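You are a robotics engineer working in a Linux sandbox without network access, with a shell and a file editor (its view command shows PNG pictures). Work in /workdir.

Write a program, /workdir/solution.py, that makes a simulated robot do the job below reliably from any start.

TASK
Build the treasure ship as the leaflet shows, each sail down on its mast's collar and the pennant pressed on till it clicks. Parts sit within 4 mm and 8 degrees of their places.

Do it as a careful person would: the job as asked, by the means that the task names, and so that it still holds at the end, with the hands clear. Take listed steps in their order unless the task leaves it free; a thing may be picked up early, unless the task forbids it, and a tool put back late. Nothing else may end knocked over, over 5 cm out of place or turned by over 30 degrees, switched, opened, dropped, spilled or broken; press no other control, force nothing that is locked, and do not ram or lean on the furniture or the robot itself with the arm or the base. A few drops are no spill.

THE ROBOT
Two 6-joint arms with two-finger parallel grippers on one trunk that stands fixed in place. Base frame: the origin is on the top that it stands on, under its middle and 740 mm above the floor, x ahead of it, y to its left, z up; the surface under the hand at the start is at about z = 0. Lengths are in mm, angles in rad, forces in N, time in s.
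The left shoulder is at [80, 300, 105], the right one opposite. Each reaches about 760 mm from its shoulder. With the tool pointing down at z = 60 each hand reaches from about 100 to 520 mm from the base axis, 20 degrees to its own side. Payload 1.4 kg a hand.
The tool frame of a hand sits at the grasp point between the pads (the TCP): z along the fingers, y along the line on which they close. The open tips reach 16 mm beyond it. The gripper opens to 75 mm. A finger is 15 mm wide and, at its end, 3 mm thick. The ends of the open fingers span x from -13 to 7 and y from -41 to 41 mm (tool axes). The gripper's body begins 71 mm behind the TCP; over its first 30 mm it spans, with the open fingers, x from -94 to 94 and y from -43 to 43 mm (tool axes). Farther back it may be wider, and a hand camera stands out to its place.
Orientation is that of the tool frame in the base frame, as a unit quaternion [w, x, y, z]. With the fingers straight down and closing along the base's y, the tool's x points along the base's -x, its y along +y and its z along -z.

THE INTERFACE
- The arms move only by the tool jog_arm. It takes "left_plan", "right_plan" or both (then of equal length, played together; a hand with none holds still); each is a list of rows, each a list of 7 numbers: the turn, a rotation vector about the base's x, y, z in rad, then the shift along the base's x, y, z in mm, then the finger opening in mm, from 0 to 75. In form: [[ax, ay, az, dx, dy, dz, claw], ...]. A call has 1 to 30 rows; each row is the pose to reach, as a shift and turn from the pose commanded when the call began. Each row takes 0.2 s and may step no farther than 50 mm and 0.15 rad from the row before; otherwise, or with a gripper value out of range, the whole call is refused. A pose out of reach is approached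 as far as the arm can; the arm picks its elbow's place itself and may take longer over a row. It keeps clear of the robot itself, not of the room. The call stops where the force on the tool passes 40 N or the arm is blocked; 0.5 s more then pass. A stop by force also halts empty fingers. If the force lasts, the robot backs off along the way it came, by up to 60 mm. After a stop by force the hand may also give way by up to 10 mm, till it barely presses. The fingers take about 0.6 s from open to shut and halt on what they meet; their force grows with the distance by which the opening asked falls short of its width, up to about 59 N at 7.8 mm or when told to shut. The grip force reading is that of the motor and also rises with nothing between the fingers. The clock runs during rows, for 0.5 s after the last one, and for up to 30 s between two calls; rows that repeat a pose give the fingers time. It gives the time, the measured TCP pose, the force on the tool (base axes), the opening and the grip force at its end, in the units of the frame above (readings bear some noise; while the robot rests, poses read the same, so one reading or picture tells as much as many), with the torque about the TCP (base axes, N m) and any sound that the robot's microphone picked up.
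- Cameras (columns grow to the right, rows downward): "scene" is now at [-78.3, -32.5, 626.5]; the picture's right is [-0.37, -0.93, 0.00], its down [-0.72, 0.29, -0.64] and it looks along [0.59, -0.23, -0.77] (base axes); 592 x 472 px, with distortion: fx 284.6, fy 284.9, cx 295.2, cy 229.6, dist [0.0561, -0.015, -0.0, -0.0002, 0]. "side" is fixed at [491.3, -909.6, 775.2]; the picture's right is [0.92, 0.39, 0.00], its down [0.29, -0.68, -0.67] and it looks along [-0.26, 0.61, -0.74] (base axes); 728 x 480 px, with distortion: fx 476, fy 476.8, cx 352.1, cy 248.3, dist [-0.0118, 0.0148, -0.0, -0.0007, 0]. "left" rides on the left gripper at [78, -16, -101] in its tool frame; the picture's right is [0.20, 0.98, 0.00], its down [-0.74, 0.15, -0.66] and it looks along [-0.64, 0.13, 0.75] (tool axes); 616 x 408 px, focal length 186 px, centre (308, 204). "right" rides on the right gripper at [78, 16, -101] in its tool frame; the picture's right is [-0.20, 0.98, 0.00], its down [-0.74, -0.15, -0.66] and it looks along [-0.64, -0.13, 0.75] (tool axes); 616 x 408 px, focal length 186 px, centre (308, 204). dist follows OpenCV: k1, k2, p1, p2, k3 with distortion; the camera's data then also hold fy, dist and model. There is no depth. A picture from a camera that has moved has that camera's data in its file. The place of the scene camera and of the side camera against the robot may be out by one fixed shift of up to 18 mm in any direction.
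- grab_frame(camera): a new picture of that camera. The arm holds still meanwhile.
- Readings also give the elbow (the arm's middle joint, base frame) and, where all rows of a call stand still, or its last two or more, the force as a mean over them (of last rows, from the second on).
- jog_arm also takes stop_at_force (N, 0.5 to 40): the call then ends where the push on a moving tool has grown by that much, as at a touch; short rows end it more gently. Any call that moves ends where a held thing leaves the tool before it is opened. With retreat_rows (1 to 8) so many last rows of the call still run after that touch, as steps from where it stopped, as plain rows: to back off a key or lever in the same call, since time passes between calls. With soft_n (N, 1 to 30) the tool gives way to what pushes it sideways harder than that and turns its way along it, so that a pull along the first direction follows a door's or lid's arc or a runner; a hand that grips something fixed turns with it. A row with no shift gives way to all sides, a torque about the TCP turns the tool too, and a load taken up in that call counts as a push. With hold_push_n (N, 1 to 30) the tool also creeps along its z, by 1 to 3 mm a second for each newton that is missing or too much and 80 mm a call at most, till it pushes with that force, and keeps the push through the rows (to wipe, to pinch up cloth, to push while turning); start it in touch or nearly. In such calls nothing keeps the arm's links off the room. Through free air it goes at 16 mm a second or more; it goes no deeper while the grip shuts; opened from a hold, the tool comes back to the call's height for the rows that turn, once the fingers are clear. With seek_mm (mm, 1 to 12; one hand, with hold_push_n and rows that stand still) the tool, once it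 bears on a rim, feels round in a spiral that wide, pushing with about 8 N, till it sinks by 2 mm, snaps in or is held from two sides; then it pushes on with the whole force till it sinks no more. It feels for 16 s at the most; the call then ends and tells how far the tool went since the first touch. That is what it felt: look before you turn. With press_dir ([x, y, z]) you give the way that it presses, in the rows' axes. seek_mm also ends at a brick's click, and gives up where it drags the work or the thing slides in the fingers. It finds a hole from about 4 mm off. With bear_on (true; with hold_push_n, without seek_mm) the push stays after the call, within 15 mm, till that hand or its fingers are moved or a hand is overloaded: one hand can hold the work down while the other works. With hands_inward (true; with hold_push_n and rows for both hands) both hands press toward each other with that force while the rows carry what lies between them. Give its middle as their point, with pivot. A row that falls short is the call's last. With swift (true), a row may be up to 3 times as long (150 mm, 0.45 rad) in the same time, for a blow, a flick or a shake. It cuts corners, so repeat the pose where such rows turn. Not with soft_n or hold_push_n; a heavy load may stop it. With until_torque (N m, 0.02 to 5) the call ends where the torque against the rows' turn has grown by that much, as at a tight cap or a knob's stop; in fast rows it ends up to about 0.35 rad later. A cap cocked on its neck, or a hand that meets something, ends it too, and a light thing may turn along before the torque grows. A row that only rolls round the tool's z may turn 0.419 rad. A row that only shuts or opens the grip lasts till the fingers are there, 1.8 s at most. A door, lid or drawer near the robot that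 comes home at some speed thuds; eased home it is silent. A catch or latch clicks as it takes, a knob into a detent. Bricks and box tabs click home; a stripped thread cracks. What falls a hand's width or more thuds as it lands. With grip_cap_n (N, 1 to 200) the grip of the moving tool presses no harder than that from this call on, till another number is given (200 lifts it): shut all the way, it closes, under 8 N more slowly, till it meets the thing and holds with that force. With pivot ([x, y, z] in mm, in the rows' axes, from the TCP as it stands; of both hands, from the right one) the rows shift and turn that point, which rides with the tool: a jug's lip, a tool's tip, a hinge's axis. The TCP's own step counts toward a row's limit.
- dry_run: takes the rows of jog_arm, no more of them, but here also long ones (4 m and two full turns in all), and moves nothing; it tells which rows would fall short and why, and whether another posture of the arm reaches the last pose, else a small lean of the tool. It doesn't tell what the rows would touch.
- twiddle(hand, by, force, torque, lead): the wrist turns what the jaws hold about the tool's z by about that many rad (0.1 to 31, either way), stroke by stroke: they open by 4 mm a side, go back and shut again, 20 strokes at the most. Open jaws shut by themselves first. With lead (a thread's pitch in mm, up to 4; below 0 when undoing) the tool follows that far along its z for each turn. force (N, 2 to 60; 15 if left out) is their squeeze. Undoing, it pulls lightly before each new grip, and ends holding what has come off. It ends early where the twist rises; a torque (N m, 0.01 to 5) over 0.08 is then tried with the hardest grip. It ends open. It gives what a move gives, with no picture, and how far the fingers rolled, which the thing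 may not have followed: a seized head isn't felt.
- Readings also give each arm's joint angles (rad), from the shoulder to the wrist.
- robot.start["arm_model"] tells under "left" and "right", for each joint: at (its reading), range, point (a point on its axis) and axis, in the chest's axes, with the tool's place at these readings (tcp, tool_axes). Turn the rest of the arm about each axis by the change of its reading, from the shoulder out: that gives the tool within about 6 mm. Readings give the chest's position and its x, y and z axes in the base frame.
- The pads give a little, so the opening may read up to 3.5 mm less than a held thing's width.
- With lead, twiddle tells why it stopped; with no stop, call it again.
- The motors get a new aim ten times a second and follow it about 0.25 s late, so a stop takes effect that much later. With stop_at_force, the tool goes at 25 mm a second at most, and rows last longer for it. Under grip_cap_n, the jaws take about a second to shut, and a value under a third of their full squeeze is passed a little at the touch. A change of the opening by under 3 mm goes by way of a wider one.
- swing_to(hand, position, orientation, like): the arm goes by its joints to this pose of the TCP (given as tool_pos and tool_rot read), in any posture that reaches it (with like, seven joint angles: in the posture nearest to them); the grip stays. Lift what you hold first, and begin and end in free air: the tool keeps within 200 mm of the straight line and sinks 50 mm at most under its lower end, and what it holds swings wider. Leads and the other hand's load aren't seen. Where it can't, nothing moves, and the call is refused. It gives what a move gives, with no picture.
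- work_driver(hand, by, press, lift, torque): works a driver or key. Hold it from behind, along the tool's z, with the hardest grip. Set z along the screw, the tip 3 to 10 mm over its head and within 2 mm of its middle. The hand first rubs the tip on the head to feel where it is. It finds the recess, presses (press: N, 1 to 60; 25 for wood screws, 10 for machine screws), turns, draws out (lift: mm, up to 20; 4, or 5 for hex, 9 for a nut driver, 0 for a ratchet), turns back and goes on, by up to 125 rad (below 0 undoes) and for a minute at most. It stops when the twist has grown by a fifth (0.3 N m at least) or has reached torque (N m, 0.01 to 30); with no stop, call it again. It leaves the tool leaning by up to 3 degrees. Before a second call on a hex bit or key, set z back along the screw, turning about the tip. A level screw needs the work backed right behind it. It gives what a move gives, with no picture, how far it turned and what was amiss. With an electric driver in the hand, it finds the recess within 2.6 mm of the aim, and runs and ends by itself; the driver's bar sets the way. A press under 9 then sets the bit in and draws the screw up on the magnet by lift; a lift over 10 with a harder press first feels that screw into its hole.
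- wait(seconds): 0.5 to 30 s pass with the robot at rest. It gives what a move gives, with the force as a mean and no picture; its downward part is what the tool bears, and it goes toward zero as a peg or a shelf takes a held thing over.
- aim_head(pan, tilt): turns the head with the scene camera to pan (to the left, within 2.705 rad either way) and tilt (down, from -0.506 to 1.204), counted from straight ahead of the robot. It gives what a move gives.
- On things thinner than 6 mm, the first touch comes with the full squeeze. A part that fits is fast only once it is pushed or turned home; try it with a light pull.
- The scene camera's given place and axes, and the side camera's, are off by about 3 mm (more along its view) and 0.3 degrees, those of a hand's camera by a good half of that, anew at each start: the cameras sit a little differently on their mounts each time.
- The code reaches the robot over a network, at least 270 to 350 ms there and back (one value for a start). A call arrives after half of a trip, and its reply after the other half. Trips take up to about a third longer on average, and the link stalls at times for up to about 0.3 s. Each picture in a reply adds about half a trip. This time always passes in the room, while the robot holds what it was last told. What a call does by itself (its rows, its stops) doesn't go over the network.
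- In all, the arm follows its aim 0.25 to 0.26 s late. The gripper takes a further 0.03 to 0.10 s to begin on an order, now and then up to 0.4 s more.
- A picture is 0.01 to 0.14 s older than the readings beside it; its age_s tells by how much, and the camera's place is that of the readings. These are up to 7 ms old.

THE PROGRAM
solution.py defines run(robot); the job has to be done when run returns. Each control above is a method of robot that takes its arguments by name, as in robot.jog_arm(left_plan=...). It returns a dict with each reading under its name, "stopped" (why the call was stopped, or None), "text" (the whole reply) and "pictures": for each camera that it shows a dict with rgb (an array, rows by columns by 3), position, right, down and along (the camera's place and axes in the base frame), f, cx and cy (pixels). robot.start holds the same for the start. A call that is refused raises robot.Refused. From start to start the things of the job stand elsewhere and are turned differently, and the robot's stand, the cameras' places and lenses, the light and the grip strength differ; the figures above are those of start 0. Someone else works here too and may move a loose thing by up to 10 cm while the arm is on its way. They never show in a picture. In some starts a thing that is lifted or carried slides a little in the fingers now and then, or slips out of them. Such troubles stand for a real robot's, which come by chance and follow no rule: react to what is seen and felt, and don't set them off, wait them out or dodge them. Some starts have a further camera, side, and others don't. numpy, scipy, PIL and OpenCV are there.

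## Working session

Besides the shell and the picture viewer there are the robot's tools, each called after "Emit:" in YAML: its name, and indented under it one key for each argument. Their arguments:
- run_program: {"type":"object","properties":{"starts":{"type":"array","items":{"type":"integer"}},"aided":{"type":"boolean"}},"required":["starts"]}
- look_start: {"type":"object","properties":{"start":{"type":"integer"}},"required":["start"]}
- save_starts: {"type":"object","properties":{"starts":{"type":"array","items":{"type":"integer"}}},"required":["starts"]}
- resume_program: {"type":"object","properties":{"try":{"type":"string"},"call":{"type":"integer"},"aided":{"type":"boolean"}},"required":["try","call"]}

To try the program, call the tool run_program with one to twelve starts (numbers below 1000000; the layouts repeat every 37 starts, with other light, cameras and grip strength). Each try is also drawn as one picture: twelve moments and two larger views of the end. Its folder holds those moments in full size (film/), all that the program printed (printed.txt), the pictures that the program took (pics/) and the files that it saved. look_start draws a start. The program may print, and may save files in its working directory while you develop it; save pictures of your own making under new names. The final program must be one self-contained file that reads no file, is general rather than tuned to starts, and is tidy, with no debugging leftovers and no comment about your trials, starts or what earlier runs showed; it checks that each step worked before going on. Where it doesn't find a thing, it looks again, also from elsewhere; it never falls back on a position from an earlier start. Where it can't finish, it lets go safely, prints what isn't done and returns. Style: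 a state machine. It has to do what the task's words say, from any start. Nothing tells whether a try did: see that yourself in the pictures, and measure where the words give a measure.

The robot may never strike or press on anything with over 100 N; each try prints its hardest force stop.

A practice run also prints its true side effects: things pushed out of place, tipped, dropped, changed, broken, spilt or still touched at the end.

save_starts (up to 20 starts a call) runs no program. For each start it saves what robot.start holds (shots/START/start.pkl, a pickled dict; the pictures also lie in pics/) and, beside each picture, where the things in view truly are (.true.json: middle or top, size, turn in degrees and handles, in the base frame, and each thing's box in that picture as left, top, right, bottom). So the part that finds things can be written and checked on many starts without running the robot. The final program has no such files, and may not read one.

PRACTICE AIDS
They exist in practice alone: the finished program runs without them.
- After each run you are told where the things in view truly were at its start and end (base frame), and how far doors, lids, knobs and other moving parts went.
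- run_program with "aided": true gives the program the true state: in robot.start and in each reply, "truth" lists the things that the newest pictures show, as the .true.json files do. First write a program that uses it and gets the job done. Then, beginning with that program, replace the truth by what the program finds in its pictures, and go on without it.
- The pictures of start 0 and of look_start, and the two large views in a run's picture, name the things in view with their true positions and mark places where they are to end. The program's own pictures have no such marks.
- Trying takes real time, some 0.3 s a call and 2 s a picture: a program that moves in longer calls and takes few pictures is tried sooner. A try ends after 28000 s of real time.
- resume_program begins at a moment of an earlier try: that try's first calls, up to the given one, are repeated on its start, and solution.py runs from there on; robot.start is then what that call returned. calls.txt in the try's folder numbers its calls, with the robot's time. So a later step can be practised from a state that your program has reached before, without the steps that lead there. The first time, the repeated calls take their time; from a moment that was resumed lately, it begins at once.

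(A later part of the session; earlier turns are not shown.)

Emit:
run_program:
  starts: [46,45,41,73,39,55,65,66,71,68,47,72]
  aided: true

```text
start 46: the program ran to its end; ended at 1420 s after 567 calls; force stops 0; side effects: none; picture: runs/019_start46/film.png
truly, at the start (base frame, mm): ship hull middle [357.0, 112.0, 29.0], turned -89.0 degrees; short mast middle [410.0, -115.0, 81.0], turned -90.0 degrees; small sail middle [476.0, -39.0, 9.0], turned -131.0 degrees; tall mast middle [410.0, -185.0, 108.0], turned -90.0 degrees; large sail middle [331.0, -148.0, 58.0], turned -90.0 degrees; short mast middle [410.0, -255.0, 81.0], turned -90.0 degrees; small sail middle [270.0, -275.0, 45.0], turned -36.0 degrees; ship cabin middle [255.0, 188.0, 14.0], turned 109.0 degrees; cabin roof middle [276.0, 432.0, 21.0], turned -141.0 degrees; treasure chest middle [145.0, 178.0, 15.0], turned -105.0 degrees; barrel middle [138.0, 547.0, 15.0], turned -26.0 degrees; barrel middle [450.0, 533.0, 23.0], turned -76.0 degrees; rudder middle [414.0, 492.0, 36.0], turned -93.0 degrees; masthead pennant middle [231.0, 71.0, 13.0], turned -58.0 degrees; ship rigging tray middle [325.0, -185.0, 13.0], turned -90.0 degrees; ship cargo tray middle [342.0, 438.0, 12.0], turned -93.0 degrees
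truly, at the end (base frame, mm): ship hull middle [357.0, 112.0, 29.0], turned -89.0 degrees; short mast middle [355.0, 220.0, 89.0], turned -44.0 degrees; small sail middle [361.0, 37.0, 119.0], turned -89.0 degrees; tall mast middle [359.0, 95.0, 116.0], turned -44.0 degrees; large sail middle [360.0, 123.0, 149.0], turned -88.0 degrees; short mast middle [360.0, 19.0, 89.0], turned -14.0 degrees; small sail middle [356.0, 237.0, 118.0], turned -86.0 degrees; ship cabin middle [356.0, 181.0, 54.0], turned 91.0 degrees; cabin roof middle [356.0, 181.0, 74.0], turned -89.0 degrees; treasure chest middle [357.0, 125.0, 45.0], turned -89.0 degrees; barrel middle [378.0, 58.0, 45.0], turned -115.0 degrees; barrel middle [338.0, 57.0, 45.0], turned -120.0 degrees; rudder middle [354.0, 253.0, 34.0], turned -89.0 degrees; masthead pennant middle [360.0, 111.0, 219.0], turned -89.0 degrees; ship cargo tray middle [342.0, 438.0, 12.0], turned -93.0 degrees; ship rigging tray middle [325.0, -185.0, 13.0], turned -90.0 degrees
The ship is built.
567 2539 203 216

start 45: the program ran to its end; ended at 1849 s after 683 calls; force stops 0; side effects: none; picture: runs/019_start45/film.png
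truly, at the start (base frame, mm): ship hull middle [381.0, -78.0, 29.0], turned -96.0 degrees; short mast middle [425.0, -298.0, 81.0], turned -88.0 degrees; small sail middle [330.0, -560.0, 37.0], turned 30.0 degrees; tall mast middle [428.0, -369.0, 108.0], turned -88.0 degrees; large sail middle [348.0, -334.0, 58.0], turned -88.0 degrees; short mast middle [430.0, -439.0, 81.0], turned -88.0 degrees; small sail middle [169.0, -195.0, 37.0], turned 17.0 degrees; ship cabin middle [162.0, 65.0, 14.0], turned -91.0 degrees; cabin roof middle [491.0, 228.0, 16.0], turned 148.0 degrees; treasure chest middle [244.0, -44.0, 15.0], turned 169.0 degrees; barrel middle [181.0, 136.0, 15.0], turned -180.0 degrees; barrel middle [254.0, 246.0, 23.0], turned 124.0 degrees; rudder middle [284.0, 298.0, 36.0], turned 1.0 degrees; masthead pennant middle [480.0, -404.0, 13.0], turned -75.0 degrees; ship cargo tray middle [344.0, 230.0, 12.0], turned 1.0 degrees; ship rigging tray middle [343.0, -372.0, 13.0], turned -88.0 degrees
truly, at the end (base frame, mm): ship hull middle [381.0, -78.0, 29.0], turned -96.0 degrees; short mast middle [392.0, 29.0, 89.0], turned -51.0 degrees; small sail middle [396.0, 46.0, 119.0], turned -95.0 degrees; tall mast middle [380.0, -96.0, 116.0], turned -39.0 degrees; large sail middle [384.0, -69.0, 149.0], turned -95.0 degrees; short mast middle [372.0, -170.0, 89.0], turned -52.0 degrees; small sail middle [375.0, -152.0, 119.0], turned -92.0 degrees; ship cabin middle [388.0, -9.0, 54.0], turned -96.0 degrees; cabin roof middle [387.0, -9.0, 74.0], turned 84.0 degrees; treasure chest middle [382.0, -64.0, 45.0], turned -96.0 degrees; barrel middle [395.0, -134.0, 45.0], turned 130.0 degrees; barrel middle [254.0, 246.0, 23.0], turned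 124.0 degrees; rudder middle [395.0, 63.0, 34.0], turned -96.0 degrees; masthead pennant middle [499.0, -386.0, 5.0], turned -165.0 degrees; ship cargo tray middle [343.0, 230.0, 12.0], turned 1.0 degrees; ship rigging tray middle [344.0, -372.0, 13.0], turned -88.0 degrees
search: the starboard barrel isn't found
search: the starboard barrel isn't found
fetch: the pennant has got away from the fingers
choose: no way to bring the pennant to its place
choose: no way to bring the pennant to its place
choose: no way to bring the pennant to its place
choose: no way to bring the pennant to its place
choose: no way to bring the pennant to its place
choose: no way to bring the pennant to its place
choose: no way to bring the pennant to its place
Not done: starboard barrel, pennant
683 3308 554 232

start 41: the program ran to its end; ended at 1407 s after 543 calls; force stops 0; side effects: none; picture: runs/019_start41/film.png
truly, at the start (base frame, mm): ship hull middle [342.0, 8.0, 29.0], turned -102.0 degrees; short mast middle [410.0, -215.0, 81.0], turned -90.0 degrees; small sail middle [211.0, -118.0, 37.0], turned -9.0 degrees; tall mast middle [410.0, -285.0, 108.0], turned -90.0 degrees; large sail middle [331.0, -248.0, 58.0], turned -90.0 degrees; short mast middle [410.0, -355.0, 81.0], turned -90.0 degrees; small sail middle [533.0, -437.0, 37.0], turned -174.0 degrees; ship cabin middle [219.0, 86.0, 14.0], turned -174.0 degrees; cabin roof middle [546.0, 319.0, 13.0], turned -79.0 degrees; treasure chest middle [235.0, 7.0, 15.0], turned 172.0 degrees; barrel middle [139.0, 204.0, 15.0], turned -55.0 degrees; barrel middle [234.0, 333.0, 23.0], turned -134.0 degrees; rudder middle [395.0, 383.0, 36.0], turned -90.0 degrees; masthead pennant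 middle [133.0, -262.0, 13.0], turned 111.0 degrees; ship rigging tray middle [325.0, -285.0, 13.0], turned -90.0 degrees; ship cargo tray middle [325.0, 325.0, 12.0], turned -90.0 degrees
truly, at the end (base frame, mm): ship hull middle [342.0, 8.0, 29.0], turned -102.0 degrees; short mast middle [365.0, 113.0, 89.0], turned -57.0 degrees; small sail middle [370.0, 130.0, 119.0], turned -101.0 degrees; tall mast middle [339.0, -10.0, 116.0], turned -44.0 degrees; large sail middle [346.0, 17.0, 149.0], turned -101.0 degrees; short mast middle [323.0, -83.0, 89.0], turned -42.0 degrees; small sail middle [328.0, -67.0, 119.0], turned -101.0 degrees; ship cabin middle [356.0, 75.0, 54.0], turned -102.0 degrees; cabin roof middle [357.0, 75.0, 74.0], turned -103.0 degrees; treasure chest middle [345.0, 21.0, 45.0], turned 78.0 degrees; barrel middle [312.0, -41.0, 45.0], turned 142.0 degrees; barrel middle [350.0, -49.0, 45.0], turned 110.0 degrees; rudder middle [371.0, 146.0, 34.0], turned -102.0 degrees; masthead pennant middle [133.0, -262.0, 13.0], turned 111.0 degrees; ship rigging tray middle [325.0, -284.0, 13.0], turned -90.0 degrees; ship cargo tray middle [325.0, 325.0, 12.0], turned -90.0 degrees
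choose: the right arm stopped: out of reach
choose: the right arm stopped: out of reach
fetch: the left arm stopped: out of reach
choose: the right arm stopped: out of reach
fetch: the left arm stopped: out of reach
choose: the right arm stopped: out of reach
choose: the right arm stopped: out of reach
choose: the right arm stopped: out of reach
Not done: pennant
543 2462 224 225

start 73: the program ran to its end; ended at 784 s after 261 calls; force stops 0; side effects: none; picture: runs/019_start73/film.png
truly, at the start (base frame, mm): ship hull middle [350.0, -45.0, 29.0], turned -96.0 degrees; short mast middle [410.0, -265.0, 81.0], turned -90.0 degrees; small sail middle [207.0, -82.0, 37.0], turned 114.0 degrees; tall mast middle [413.0, -332.0, 108.0], turned -90.0 degrees; large sail middle [331.0, -298.0, 58.0], turned -90.0 degrees; short mast middle [410.0, -405.0, 81.0], turned -90.0 degrees; small sail middle [274.0, -511.0, 37.0], turned 40.0 degrees; ship cabin middle [174.0, 30.0, 14.0], turned 12.0 degrees; cabin roof middle [66.0, 171.0, 13.0], turned 109.0 degrees; treasure chest middle [253.0, 93.0, 15.0], turned -6.0 degrees; barrel middle [579.0, 236.0, 15.0], turned 73.0 degrees; barrel middle [352.0, 381.0, 23.0], turned 3.0 degrees; rudder middle [395.0, 333.0, 36.0], turned -90.0 degrees; masthead pennant middle [195.0, -314.0, 17.0], turned 153.0 degrees; ship rigging tray middle [325.0, -335.0, 13.0], turned -90.0 degrees; ship cargo tray middle [325.0, 275.0, 12.0], turned -90.0 degrees
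truly, at the end (base frame, mm): ship hull middle [350.0, -45.0, 29.0], turned -96.0 degrees; short mast middle [410.0, -265.0, 81.0], turned -90.0 degrees; small sail middle [207.0, -82.0, 37.0], turned 114.0 degrees; tall mast middle [413.0, -332.0, 108.0], turned -90.0 degrees; large sail middle [331.0, -298.0, 58.0], turned -90.0 degrees; short mast middle [410.0, -405.0, 81.0], turned -90.0 degrees; small sail middle [274.0, -511.0, 37.0], turned 40.0 degrees; ship cabin middle [357.0, 24.0, 54.0], turned 83.0 degrees; cabin roof middle [66.0, 171.0, 13.0], turned 109.0 degrees; treasure chest middle [351.0, -31.0, 45.0], turned 84.0 degrees; barrel middle [324.0, -97.0, 45.0], turned 52.0 degrees; barrel middle [364.0, -101.0, 45.0], turned -3.0 degrees; rudder middle [395.0, 333.0, 36.0], turned -90.0 degrees; masthead pennant middle [195.0, -314.0, 17.0], turned 153.0 degrees; ship rigging tray middle [325.0, -335.0, 13.0], turned -90.0 degrees
choose: no free way for the left arm
choose: no free way for the left arm
choose: no free way for the left arm
choose: no free way for the left arm
choose: no free way for the left arm
choose: no free way for the left arm
choose: no free way for the left arm
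choose: no free way for the left arm
fetch: no free way for the left arm
fetch: no free way for the left arm
fetch: no free way for the left arm
fetch: no free way for the left arm
fetch: no free way for the left arm
fetch: no free way for the left arm
fetch: no free way for the left arm
fetch: no free way for the left arm
fetch: no free way for the left arm
fetch: no free way for the left arm
fetch: no free way for the left arm
fetch: no free way for the left arm
fetch: no free way for the left arm
fetch: no free way for the left arm
fetch: no free way for the left arm
fetch: no free way for the left arm
fetch: no free way for the left arm
fetch: no free way for the left arm
fetch: no free way for the left arm
fetch: no free way for the left arm
fetch: no free way for the left arm
fetch: no free way for the left arm
fetch: no free way for the left arm
fetch: no free way for the left arm
fetch: no free way for the left arm
fetch: no free way for the left arm
fetch: no free way for the left arm
fetch: no free way for the left arm
fetch: no free way for the left arm
fetch: no free way for the left arm
fetch: no free way for the left arm
fetch: no free way for the left arm
review: no free way for the left arm
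review: no free way for the left arm
review: no free way for the left arm
review: no free way for the left arm
review: no free way for the left arm
review: no free way for the left arm
review: no free way for the left arm
review: no free way for the left arm
review: no free way for the left arm
review: no free way for the left arm
review: no free way for the left arm
Not done: roof, rudder, aft mast, tall mast, fore mast, aft sail, fore sail, large sail, pennant
261 1786 456 210

start 39: the program ran to its end; ended at 3886 s after 1527 calls; force stops 0; side effects: ship rudder is still touched; picture: runs/019_start39/film.png
truly, at the start (base frame, mm): ship hull middle [303.0, -211.0, 29.0], turned -88.0 degrees; short mast middle [344.0, -451.0, 81.0], turned -78.0 degrees; small sail middle [162.0, -221.0, 37.0], turned -109.0 degrees; tall mast middle [358.0, -520.0, 108.0], turned -78.0 degrees; large sail middle [274.0, -500.0, 58.0], turned -78.0 degrees; short mast middle [373.0, -588.0, 81.0], turned -78.0 degrees; small sail middle [34.0, -489.0, 37.0], turned 43.0 degrees; ship cabin middle [523.0, 82.0, 14.0], turned -49.0 degrees; cabin roof middle [289.0, 40.0, 21.0], turned -171.0 degrees; treasure chest middle [252.0, 119.0, 23.0], turned -24.0 degrees; barrel middle [257.0, 176.0, 23.0], turned -16.0 degrees; barrel middle [417.0, -121.0, 15.0], turned 49.0 degrees; rudder middle [345.0, 133.0, 36.0], turned -90.0 degrees; masthead pennant middle [288.0, -581.0, 21.0], turned 78.0 degrees; ship rigging tray middle [275.0, -538.0, 13.0], turned -78.0 degrees; ship cargo tray middle [275.0, 75.0, 12.0], turned -90.0 degrees
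truly, at the end (base frame, mm): ship hull middle [303.0, -212.0, 29.0], turned -88.0 degrees; short mast middle [100.0, -440.0, 81.0], turned -60.0 degrees; small sail middle [162.0, -221.0, 37.0], turned -109.0 degrees; tall mast middle [136.0, -500.0, 108.0], turned -45.0 degrees; large sail middle [55.0, -505.0, 59.0], turned -62.0 degrees; short mast middle [171.0, -561.0, 81.0], turned -45.0 degrees; small sail middle [-123.0, -533.0, 37.0], turned 59.0 degrees; ship cabin middle [301.0, -143.0, 54.0], turned -88.0 degrees; cabin roof middle [301.0, -143.0, 74.0], turned 92.0 degrees; treasure chest middle [252.0, 118.0, 23.0], turned -24.0 degrees; barrel middle [285.0, -267.0, 45.0], turned -44.0 degrees; barrel middle [325.0, -266.0, 45.0], turned 35.0 degrees; rudder middle [347.0, 138.0, 55.0], turned -93.0 degrees; masthead pennant middle [91.0, -577.0, 21.0], turned 99.0 degrees; ship cargo tray middle [275.0, 74.0, 12.0], turned -90.0 degrees; ship rigging tray middle [62.0, -543.0, 13.0], turned -60.0 degrees
fetch: the chest isn't seen where it should be
fetch: the chest has got away from the fingers
fetch: the chest isn't seen where it should be
fetch: the chest isn't seen where it should be
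fetch: the chest isn't seen where it should be
fetch: the chest isn't seen where it should be
fetch: the chest has got away from the fingers
fetch: the right arm stopped: out of reach
fit: the rudder doesn't go in
fit: the rudder doesn't go in
recover: the rudder doesn't go in
fit: the rudder doesn't go in
fit: the rudder doesn't go in
recover: the rudder doesn't go in
fit: the rudder doesn't go in
fit: the rudder doesn't go in
recover: the rudder doesn't go in
recover: the rudder doesn't go in
recover: the rudder doesn't go in
Not done: chest, rudder, aft mast, tall mast, fore mast, aft sail, fore sail, large sail, pennant
1527 7945 1013 213

start 55: the program ran to its end; ended at 1385 s after 552 calls; force stops 0; side effects: none; picture: runs/019_start55/film.png
truly, at the start (base frame, mm): ship hull middle [319.0, -105.0, 29.0], turned 152.0 degrees; short mast middle [366.0, -292.0, 81.0], turned -75.0 degrees; small sail middle [208.0, -242.0, 37.0], turned 170.0 degrees; tall mast middle [383.0, -360.0, 108.0], turned -75.0 degrees; large sail middle [298.0, -344.0, 58.0], turned -75.0 degrees; short mast middle [401.0, -428.0, 81.0], turned -75.0 degrees; small sail middle [217.0, -435.0, 45.0], turned -110.0 degrees; ship cabin middle [357.0, 382.0, 14.0], turned -84.0 degrees; cabin roof middle [150.0, 88.0, 13.0], turned -140.0 degrees; treasure chest middle [294.0, 242.0, 23.0], turned -79.0 degrees; barrel middle [282.0, 42.0, 15.0], turned -149.0 degrees; barrel middle [410.0, 39.0, 15.0], turned -130.0 degrees; rudder middle [402.0, 284.0, 36.0], turned -89.0 degrees; masthead pennant middle [545.0, -313.0, 13.0], turned 92.0 degrees; ship cargo tray middle [333.0, 225.0, 12.0], turned -89.0 degrees; ship rigging tray middle [301.0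, -381.0, 13.0], turned -75.0 degrees
truly, at the end (base frame, mm): ship hull middle [319.0, -105.0, 29.0], turned 152.0 degrees; short mast middle [414.0, -155.0, 89.0], turned -44.0 degrees; small sail middle [252.0, -72.0, 119.0], turned 155.0 degrees; tall mast middle [303.0, -97.0, 116.0], turned -23.0 degrees; large sail middle [327.0, -111.0, 149.0], turned 153.0 degrees; short mast middle [237.0, -63.0, 89.0], turned 17.0 degrees; small sail middle [430.0, -164.0, 118.0], turned 156.0 degrees; ship cabin middle [380.0, -137.0, 54.0], turned 151.0 degrees; cabin roof middle [380.0, -137.0, 74.0], turned 151.0 degrees; treasure chest middle [332.0, -112.0, 45.0], turned -28.0 degrees; barrel middle [262.0, -97.0, 45.0], turned -163.0 degrees; barrel middle [281.0, -62.0, 45.0], turned 157.0 degrees; rudder middle [445.0, -171.0, 34.0], turned 152.0 degrees; masthead pennant middle [97.0, -47.0, 13.0], turned 116.0 degrees; ship cargo tray middle [333.0, 225.0, 12.0], turned -89.0 degrees; ship rigging tray middle [301.0, -381.0, 13.0], turned -75.0 degrees
fetch: the pennant isn't seen where it should be
choose: no way to bring the pennant to its place
choose: no way to bring the pennant to its place
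choose: no way to bring the pennant to its place
choose: no way to bring the pennant to its place
choose: no way to bring the pennant to its place
choose: no way to bring the pennant to its place
choose: no way to bring the pennant to its place
Not done: pennant
552 2637 353 222

start 65: the program ran to its end; ended at 1345 s after 523 calls; force stops 0; side effects: none; picture: runs/019_start65/film.png
truly, at the start (base frame, mm): ship hull middle [213.0, -59.0, 29.0], turned -146.0 degrees; short mast middle [410.0, -265.0, 81.0], turned -90.0 degrees; small sail middle [408.0, -168.0, 37.0], turned -28.0 degrees; tall mast middle [414.0, -334.0, 108.0], turned -90.0 degrees; large sail middle [331.0, -298.0, 58.0], turned -90.0 degrees; short mast middle [410.0, -405.0, 81.0], turned -90.0 degrees; small sail middle [306.0, -513.0, 37.0], turned -37.0 degrees; ship cabin middle [133.0, 219.0, 14.0], turned 160.0 degrees; cabin roof middle [180.0, 108.0, 13.0], turned 106.0 degrees; treasure chest middle [400.0, -88.0, 15.0], turned 84.0 degrees; barrel middle [379.0, 5.0, 15.0], turned -177.0 degrees; barrel middle [341.0, 320.0, 23.0], turned 151.0 degrees; rudder middle [395.0, 333.0, 36.0], turned -90.0 degrees; masthead pennant middle [127.0, -232.0, 13.0], turned 90.0 degrees; ship rigging tray middle [325.0, -335.0, 13.0], turned -90.0 degrees; ship cargo tray middle [325.0, 275.0, 12.0], turned -90.0 degrees
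truly, at the end (base frame, mm): ship hull middle [213.0, -59.0, 29.0], turned -146.0 degrees; short mast middle [137.0, -111.0, 89.0], turned -42.0 degrees; small sail middle [317.0, 10.0, 119.0], turned -144.0 degrees; tall mast middle [198.0, -70.0, 116.0], turned -26.0 degrees; large sail middle [222.0, -55.0, 149.0], turned -145.0 degrees; short mast middle [301.0, 2.0, 89.0], turned 3.0 degrees; small sail middle [152.0, -102.0, 118.0], turned -144.0 degrees; ship cabin middle [270.0, -20.0, 54.0], turned -145.0 degrees; cabin roof middle [270.0, -20.0, 74.0], turned -145.0 degrees; treasure chest middle [224.0, -51.0, 45.0], turned 35.0 degrees; barrel middle [180.0, -105.0, 45.0], turned -157.0 degrees; barrel middle [157.0, -73.0, 45.0], turned 95.0 degrees; rudder middle [330.0, 21.0, 34.0], turned -146.0 degrees; masthead pennant middle [127.0, -232.0, 13.0], turned 90.0 degrees; ship cargo tray middle [325.0, 275.0, 12.0], turned -90.0 degrees
choose: the right arm stopped: out of reach
choose: the right arm stopped: out of reach
choose: the right arm stopped: out of reach
choose: the right arm stopped: out of reach
choose: the right arm stopped: out of reach
choose: the right arm stopped: out of reach
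choose: the right arm stopped: out of reach
choose: the right arm stopped: out of reach
review: the right arm stopped: out of reach
review: the right arm stopped: out of reach
review: the right arm stopped: out of reach
review: the right arm stopped: out of reach
review: the right arm stopped: out of reach
review: the right arm stopped: out of reach
review: no free way for the right arm
review: no free way for the right arm
review: no free way for the right arm
review: no free way for the right arm
review: the right arm stopped: out of reach
Not done: pennant
523 2507 260 228

start 66: the program ran to its end; ended at 1703 s after 680 calls; force stops 0; side effects: none; picture: runs/019_start66/film.png
truly, at the start (base frame, mm): ship hull middle [286.0, -258.0, 29.0], turned 178.0 degrees; short mast middle [410.0, -415.0, 81.0], turned -90.0 degrees; small sail middle [134.0, -460.0, 37.0], turned -146.0 degrees; tall mast middle [410.0, -485.0, 108.0], turned -90.0 degrees; large sail middle [331.0, -448.0, 58.0], turned -90.0 degrees; short mast middle [410.0, -555.0, 81.0], turned -90.0 degrees; small sail middle [460.0, -621.0, 37.0], turned 64.0 degrees; ship cabin middle [188.0, -19.0, 14.0], turned 93.0 degrees; cabin roof middle [142.0, -131.0, 13.0], turned 148.0 degrees; treasure chest middle [94.0, 59.0, 15.0], turned 125.0 degrees; barrel middle [338.0, 37.0, 23.0], turned 6.0 degrees; barrel middle [361.0, -127.0, 15.0], turned -136.0 degrees; rudder middle [410.0, 189.0, 36.0], turned -87.0 degrees; masthead pennant middle [205.0, -646.0, 13.0], turned 166.0 degrees; ship cargo tray middle [343.0, 128.0, 12.0], turned -87.0 degrees; ship rigging tray middle [325.0, -485.0, 13.0], turned -90.0 degrees
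truly, at the end (base frame, mm): ship hull middle [286.0, -258.0, 29.0], turned 178.0 degrees; short mast middle [393.0, -262.0, 89.0], turned -29.0 degrees; small sail middle [134.0, -460.0, 37.0], turned -146.0 degrees; tall mast middle [269.0, -258.0, 116.0], turned -47.0 degrees; large sail middle [298.0, -260.0, 149.0], turned -180.0 degrees; short mast middle [192.0, -255.0, 89.0], turned -65.0 degrees; small sail middle [410.0, -265.0, 119.0], turned 178.0 degrees; ship cabin middle [355.0, -260.0, 54.0], turned -2.0 degrees; cabin roof middle [356.0, -260.0, 74.0], turned -2.0 degrees; treasure chest middle [300.0, -258.0, 45.0], turned -2.0 degrees; barrel middle [233.0, -236.0, 45.0], turned 139.0 degrees; barrel middle [232.0, -276.0, 45.0], turned 177.0 degrees; rudder middle [428.0, -263.0, 34.0], turned 178.0 degrees; masthead pennant middle [285.0, -260.0, 219.0], turned 176.0 degrees; ship cargo tray middle [329.0, 148.0, 12.0], turned -106.0 degrees; ship rigging tray middle [325.0, -485.0, 13.0], turned -90.0 degrees
fit: the cabin isn't seen where it should be
choose: no way to bring the fore sail to its place
choose: no way to bring the fore sail to its place
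choose: no way to bring the fore sail to its place
choose: no way to bring the fore sail to its place
choose: no way to bring the fore sail to its place
choose: no way to bring the fore sail to its place
choose: no way to bring the fore sail to its place
choose: no way to bring the fore sail to its place
Not done: fore sail
680 2950 252 212

start 71: the program ran to its end; ended at 632 s after 208 calls; force stops 0; side effects: none; picture: runs/019_start71/film.png
truly, at the start (base frame, mm): ship hull middle [331.0, -88.0, 29.0], turned 178.0 degrees; short mast middle [359.0, -397.0, 81.0], turned -77.0 degrees; small sail middle [249.0, -281.0, 37.0], turned -87.0 degrees; tall mast middle [375.0, -465.0, 108.0], turned -77.0 degrees; large sail middle [290.0, -448.0, 58.0], turned -77.0 degrees; short mast middle [392.0, -533.0, 81.0], turned -77.0 degrees; small sail middle [318.0, -563.0, 45.0], turned -101.0 degrees; ship cabin middle [138.0, -42.0, 14.0], turned 60.0 degrees; cabin roof middle [544.0, 211.0, 13.0], turned -15.0 degrees; treasure chest middle [132.0, 165.0, 15.0], turned 113.0 degrees; barrel middle [328.0, 115.0, 23.0], turned -49.0 degrees; barrel middle [243.0, 206.0, 23.0], turned -26.0 degrees; rudder middle [395.0, 183.0, 36.0], turned -90.0 degrees; masthead pennant middle [626.0, -533.0, 13.0], turned -123.0 degrees; ship rigging tray middle [293.0, -485.0, 13.0], turned -77.0 degrees; ship cargo tray middle [325.0, 125.0, 12.0], turned -90.0 degrees
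truly, at the end (base frame, mm): ship hull middle [331.0, -88.0, 29.0], turned 178.0 degrees; short mast middle [359.0, -397.0, 81.0], turned -77.0 degrees; small sail middle [249.0, -281.0, 37.0], turned -87.0 degrees; tall mast middle [375.0, -465.0, 108.0], turned -77.0 degrees; large sail middle [290.0, -448.0, 58.0], turned -77.0 degrees; short mast middle [392.0, -533.0, 81.0], turned -77.0 degrees; small sail middle [318.0, -563.0, 45.0], turned -101.0 degrees; ship cabin middle [138.0, -42.0, 14.0], turned 60.0 degrees; cabin roof middle [544.0, 211.0, 13.0], turned -15.0 degrees; treasure chest middle [132.0, 165.0, 15.0], turned 113.0 degrees; barrel middle [276.0, -106.0, 45.0], turned -66.0 degrees; barrel middle [278.0, -66.0, 45.0], turned -42.0 degrees; rudder middle [472.0, -92.0, 34.0], turned 177.0 degrees; masthead pennant middle [626.0, -533.0, 13.0], turned -123.0 degrees; treasure ship leaflet middle [590.0, -174.0, 133.0], turned -91.0 degrees; ship cargo tray middle [324.0, 125.0, 12.0], turned -90.0 degrees
choose: the left arm stopped: out of reach
choose: the left arm stopped: out of reach
choose: the left arm stopped: out of reach
choose: the left arm stopped: out of reach
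choose: the left arm stopped: out of reach
choose: no free way for the left arm
choose: no free way for the left arm
choose: the left arm stopped: out of reach
choose: no free way for the left arm
choose: no free way for the left arm
choose: no free way for the left arm
choose: no free way for the left arm
choose: no free way for the left arm
choose: no free way for the left arm
choose: no free way for the left arm
choose: no free way for the left arm
fetch: no free way for the left arm
fetch: no free way for the left arm
fetch: no free way for the left arm
fetch: no free way for the left arm
fetch: no free way for the left arm
fetch: no free way for the left arm
fetch: no free way for the left arm
fetch: no free way for the left arm
fetch: no free way for the left arm
fetch: no free way for the left arm
fetch: no free way for the left arm
fetch: no free way for the left arm
fetch: no free way for the left arm
fetch: no free way for the left arm
fetch: no free way for the left arm
fetch: no free way for the left arm
fetch: no free way for the left arm
fetch: no free way for the left arm
fetch: no free way for the left arm
fetch: no free way for the left arm
fetch: no free way for the left arm
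fetch: no free way for the left arm
fetch: no free way for the left arm
fetch: no free way for the left arm
fetch: no free way for the left arm
fetch: no free way for the left arm
fetch: no free way for the left arm
review: no free way for the left arm
review: no free way for the left arm
review: no free way for the left arm
review: no free way for the left arm
review: no free way for the left arm
review: no free way for the left arm
review: no free way for the left arm
review: no free way for the left arm
review: no free way for the left arm
review: no free way for the left arm
review: no free way for the left arm
Not done: chest, cabin, roof, aft mast, tall mast, fore mast, aft sail, fore sail, large sail, pennant
208 1359 332 210

start 68: the program ran to its end; ended at 1581 s after 643 calls; force stops 0; side effects: none; picture: runs/019_start68/film.png
truly, at the start (base frame, mm): ship hull middle [175.0, 54.0, 29.0], turned -107.0 degrees; short mast middle [410.0, -165.0, 81.0], turned -90.0 degrees; small sail middle [311.0, -318.0, 45.0], turned -31.0 degrees; tall mast middle [410.0, -235.0, 108.0], turned -90.0 degrees; large sail middle [331.0, -198.0, 58.0], turned -90.0 degrees; short mast middle [410.0, -305.0, 81.0], turned -90.0 degrees; small sail middle [272.0, -176.0, 45.0], turned 133.0 degrees; ship cabin middle [390.0, 295.0, 22.0], turned 45.0 degrees; cabin roof middle [332.0, 528.0, 16.0], turned -9.0 degrees; treasure chest middle [267.0, 453.0, 23.0], turned 112.0 degrees; barrel middle [347.0, 193.0, 15.0], turned 73.0 degrees; barrel middle [611.0, 415.0, 15.0], turned 76.0 degrees; rudder middle [391.0, 439.0, 36.0], turned -89.0 degrees; masthead pennant middle [368.0, -196.0, 21.0], turned -85.0 degrees; ship rigging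 tray middle [325.0, -235.0, 13.0], turned -90.0 degrees; ship cargo tray middle [322.0, 381.0, 12.0], turned -89.0 degrees
truly, at the end (base frame, mm): ship hull middle [175.0, 53.0, 29.0], turned -107.0 degrees; short mast middle [207.0, 156.0, 89.0], turned -94.0 degrees; small sail middle [156.0, -18.0, 119.0], turned -104.0 degrees; tall mast middle [172.0, 36.0, 116.0], turned -32.0 degrees; large sail middle [181.0, 63.0, 149.0], turned -106.0 degrees; short mast middle [150.0, -35.0, 89.0], turned -62.0 degrees; small sail middle [212.0, 173.0, 119.0], turned -103.0 degrees; ship cabin middle [195.0, 119.0, 54.0], turned 73.0 degrees; cabin roof middle [194.0, 119.0, 74.0], turned -107.0 degrees; treasure chest middle [179.0, 67.0, 45.0], turned -106.0 degrees; barrel middle [179.0, -4.0, 45.0], turned 117.0 degrees; barrel middle [140.0, 7.0, 45.0], turned 14.0 degrees; rudder middle [215.0, 189.0, 34.0], turned -107.0 degrees; masthead pennant middle [179.0, 51.0, 219.0], turned -109.0 degrees; ship cargo tray middle [322.0, 381.0, 12.0], turned -89.0 degrees; ship rigging tray middle [325.0, -235.0, 13.0], turned -90.0 degrees
fetch: the left arm stopped: out of reach
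choose: the right arm stopped: out of reach
fetch: the left arm stopped: out of reach
fetch: the right arm stopped: out of reach
The ship is built.
643 2860 223 211

start 47: the program ran to its end; ended at 2260 s after 741 calls; force stops 0; side effects: none; picture: runs/019_start47/film.png
truly, at the start (base frame, mm): ship hull middle [326.0, 48.0, 29.0], turned 122.0 degrees; short mast middle [410.0, -165.0, 81.0], turned -90.0 degrees; small sail middle [162.0, -279.0, 37.0], turned -105.0 degrees; tall mast middle [410.0, -235.0, 108.0], turned -90.0 degrees; large sail middle [331.0, -198.0, 58.0], turned -90.0 degrees; short mast middle [410.0, -305.0, 81.0], turned -90.0 degrees; small sail middle [257.0, -270.0, 45.0], turned 113.0 degrees; ship cabin middle [528.0, 512.0, 14.0], turned 110.0 degrees; cabin roof middle [162.0, 124.0, 13.0], turned -93.0 degrees; treasure chest middle [275.0, 437.0, 23.0], turned 120.0 degrees; barrel middle [321.0, 227.0, 15.0], turned -93.0 degrees; barrel middle [472.0, 336.0, 15.0], turned 80.0 degrees; rudder middle [395.0, 433.0, 36.0], turned -90.0 degrees; masthead pennant middle [461.0, -140.0, 13.0], turned -73.0 degrees; ship rigging tray middle [325.0, -235.0, 13.0], turned -90.0 degrees; ship cargo tray middle [325.0, 375.0, 12.0], turned -90.0 degrees
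truly, at the end (base frame, mm): ship hull middle [326.0, 48.0, 29.0], turned 122.0 degrees; short mast middle [382.0, -44.0, 89.0], turned -44.0 degrees; small sail middle [391.0, -60.0, 118.0], turned 124.0 degrees; tall mast middle [316.0, 62.0, 116.0], turned -45.0 degrees; large sail middle [329.0, 37.0, 149.0], turned 122.0 degrees; short mast middle [277.0, 127.0, 89.0], turned -117.0 degrees; small sail middle [285.0, 111.0, 119.0], turned 124.0 degrees; ship cabin middle [528.0, 512.0, 14.0], turned 110.0 degrees; cabin roof middle [162.0, 124.0, 13.0], turned -93.0 degrees; treasure chest middle [333.0, 36.0, 45.0], turned 122.0 degrees; barrel middle [280.0, 84.0, 45.0], turned 59.0 degrees; barrel middle [314.0, 104.0, 45.0], turned 110.0 degrees; rudder middle [395.0, 433.0, 36.0], turned -90.0 degrees; masthead pennant middle [323.0, 48.0, 219.0], turned 122.0 degrees; ship rigging tray middle [325.0, -235.0, 13.0], turned -90.0 degrees; ship cargo tray middle [325.0, 375.0, 12.0], turned -90.0 degrees
search: the cabin isn't found
search: the cabin isn't found
search: the rudder isn't found
search: the rudder isn't found
trim: the right arm stopped: out of reach
Not done: cabin, roof, rudder
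741 3823 525 221

start 72: the program ran to its end; ended at 1261 s after 524 calls; force stops 0; side effects: none; picture: runs/019_start72/film.png
truly, at the start (base frame, mm): ship hull middle [291.0, 107.0, 29.0], turned -6.0 degrees; short mast middle [410.0, -115.0, 81.0], turned -90.0 degrees; small sail middle [144.0, -173.0, 37.0], turned 37.0 degrees; tall mast middle [410.0, -185.0, 108.0], turned -90.0 degrees; large sail middle [331.0, -148.0, 58.0], turned -90.0 degrees; short mast middle [410.0, -255.0, 81.0], turned -90.0 degrees; small sail middle [416.0, -384.0, 37.0], turned -26.0 degrees; ship cabin middle [251.0, 271.0, 14.0], turned -80.0 degrees; cabin roof middle [539.0, 374.0, 13.0], turned 66.0 degrees; treasure chest middle [375.0, 218.0, 15.0], turned 8.0 degrees; barrel middle [433.0, 216.0, 15.0], turned 93.0 degrees; barrel middle [147.0, 476.0, 15.0], turned -42.0 degrees; rudder middle [390.0, 479.0, 36.0], turned -91.0 degrees; masthead pennant middle [229.0, 11.0, 13.0], turned 157.0 degrees; ship rigging tray middle [325.0, -185.0, 13.0], turned -90.0 degrees; ship cargo tray middle [319.0, 423.0, 12.0], turned -91.0 degrees
truly, at the end (base frame, mm): ship hull middle [291.0, 107.0, 29.0], turned -5.0 degrees; short mast middle [383.0, 100.0, 89.0], turned -108.0 degrees; small sail middle [366.0, 103.0, 119.0], turned -6.0 degrees; tall mast middle [308.0, 107.0, 116.0], turned -51.0 degrees; large sail middle [280.0, 112.0, 149.0], turned -6.0 degrees; short mast middle [184.0, 118.0, 89.0], turned -21.0 degrees; small sail middle [166.0, 121.0, 118.0], turned -3.0 degrees; ship cabin middle [222.0, 114.0, 54.0], turned -5.0 degrees; cabin roof middle [222.0, 113.0, 74.0], turned -5.0 degrees; treasure chest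 middle [277.0, 108.0, 45.0], turned -5.0 degrees; barrel middle [343.0, 82.0, 45.0], turned 73.0 degrees; barrel middle [347.0, 122.0, 45.0], turned 43.0 degrees; rudder middle [150.0, 121.0, 34.0], turned -5.0 degrees; masthead pennant middle [292.0, 109.0, 219.0], turned -4.0 degrees; ship rigging tray middle [325.0, -185.0, 13.0], turned -90.0 degrees; ship cargo tray middle [319.0, 423.0, 12.0], turned -91.0 degrees
The ship is built.
524 2340 151 218
```

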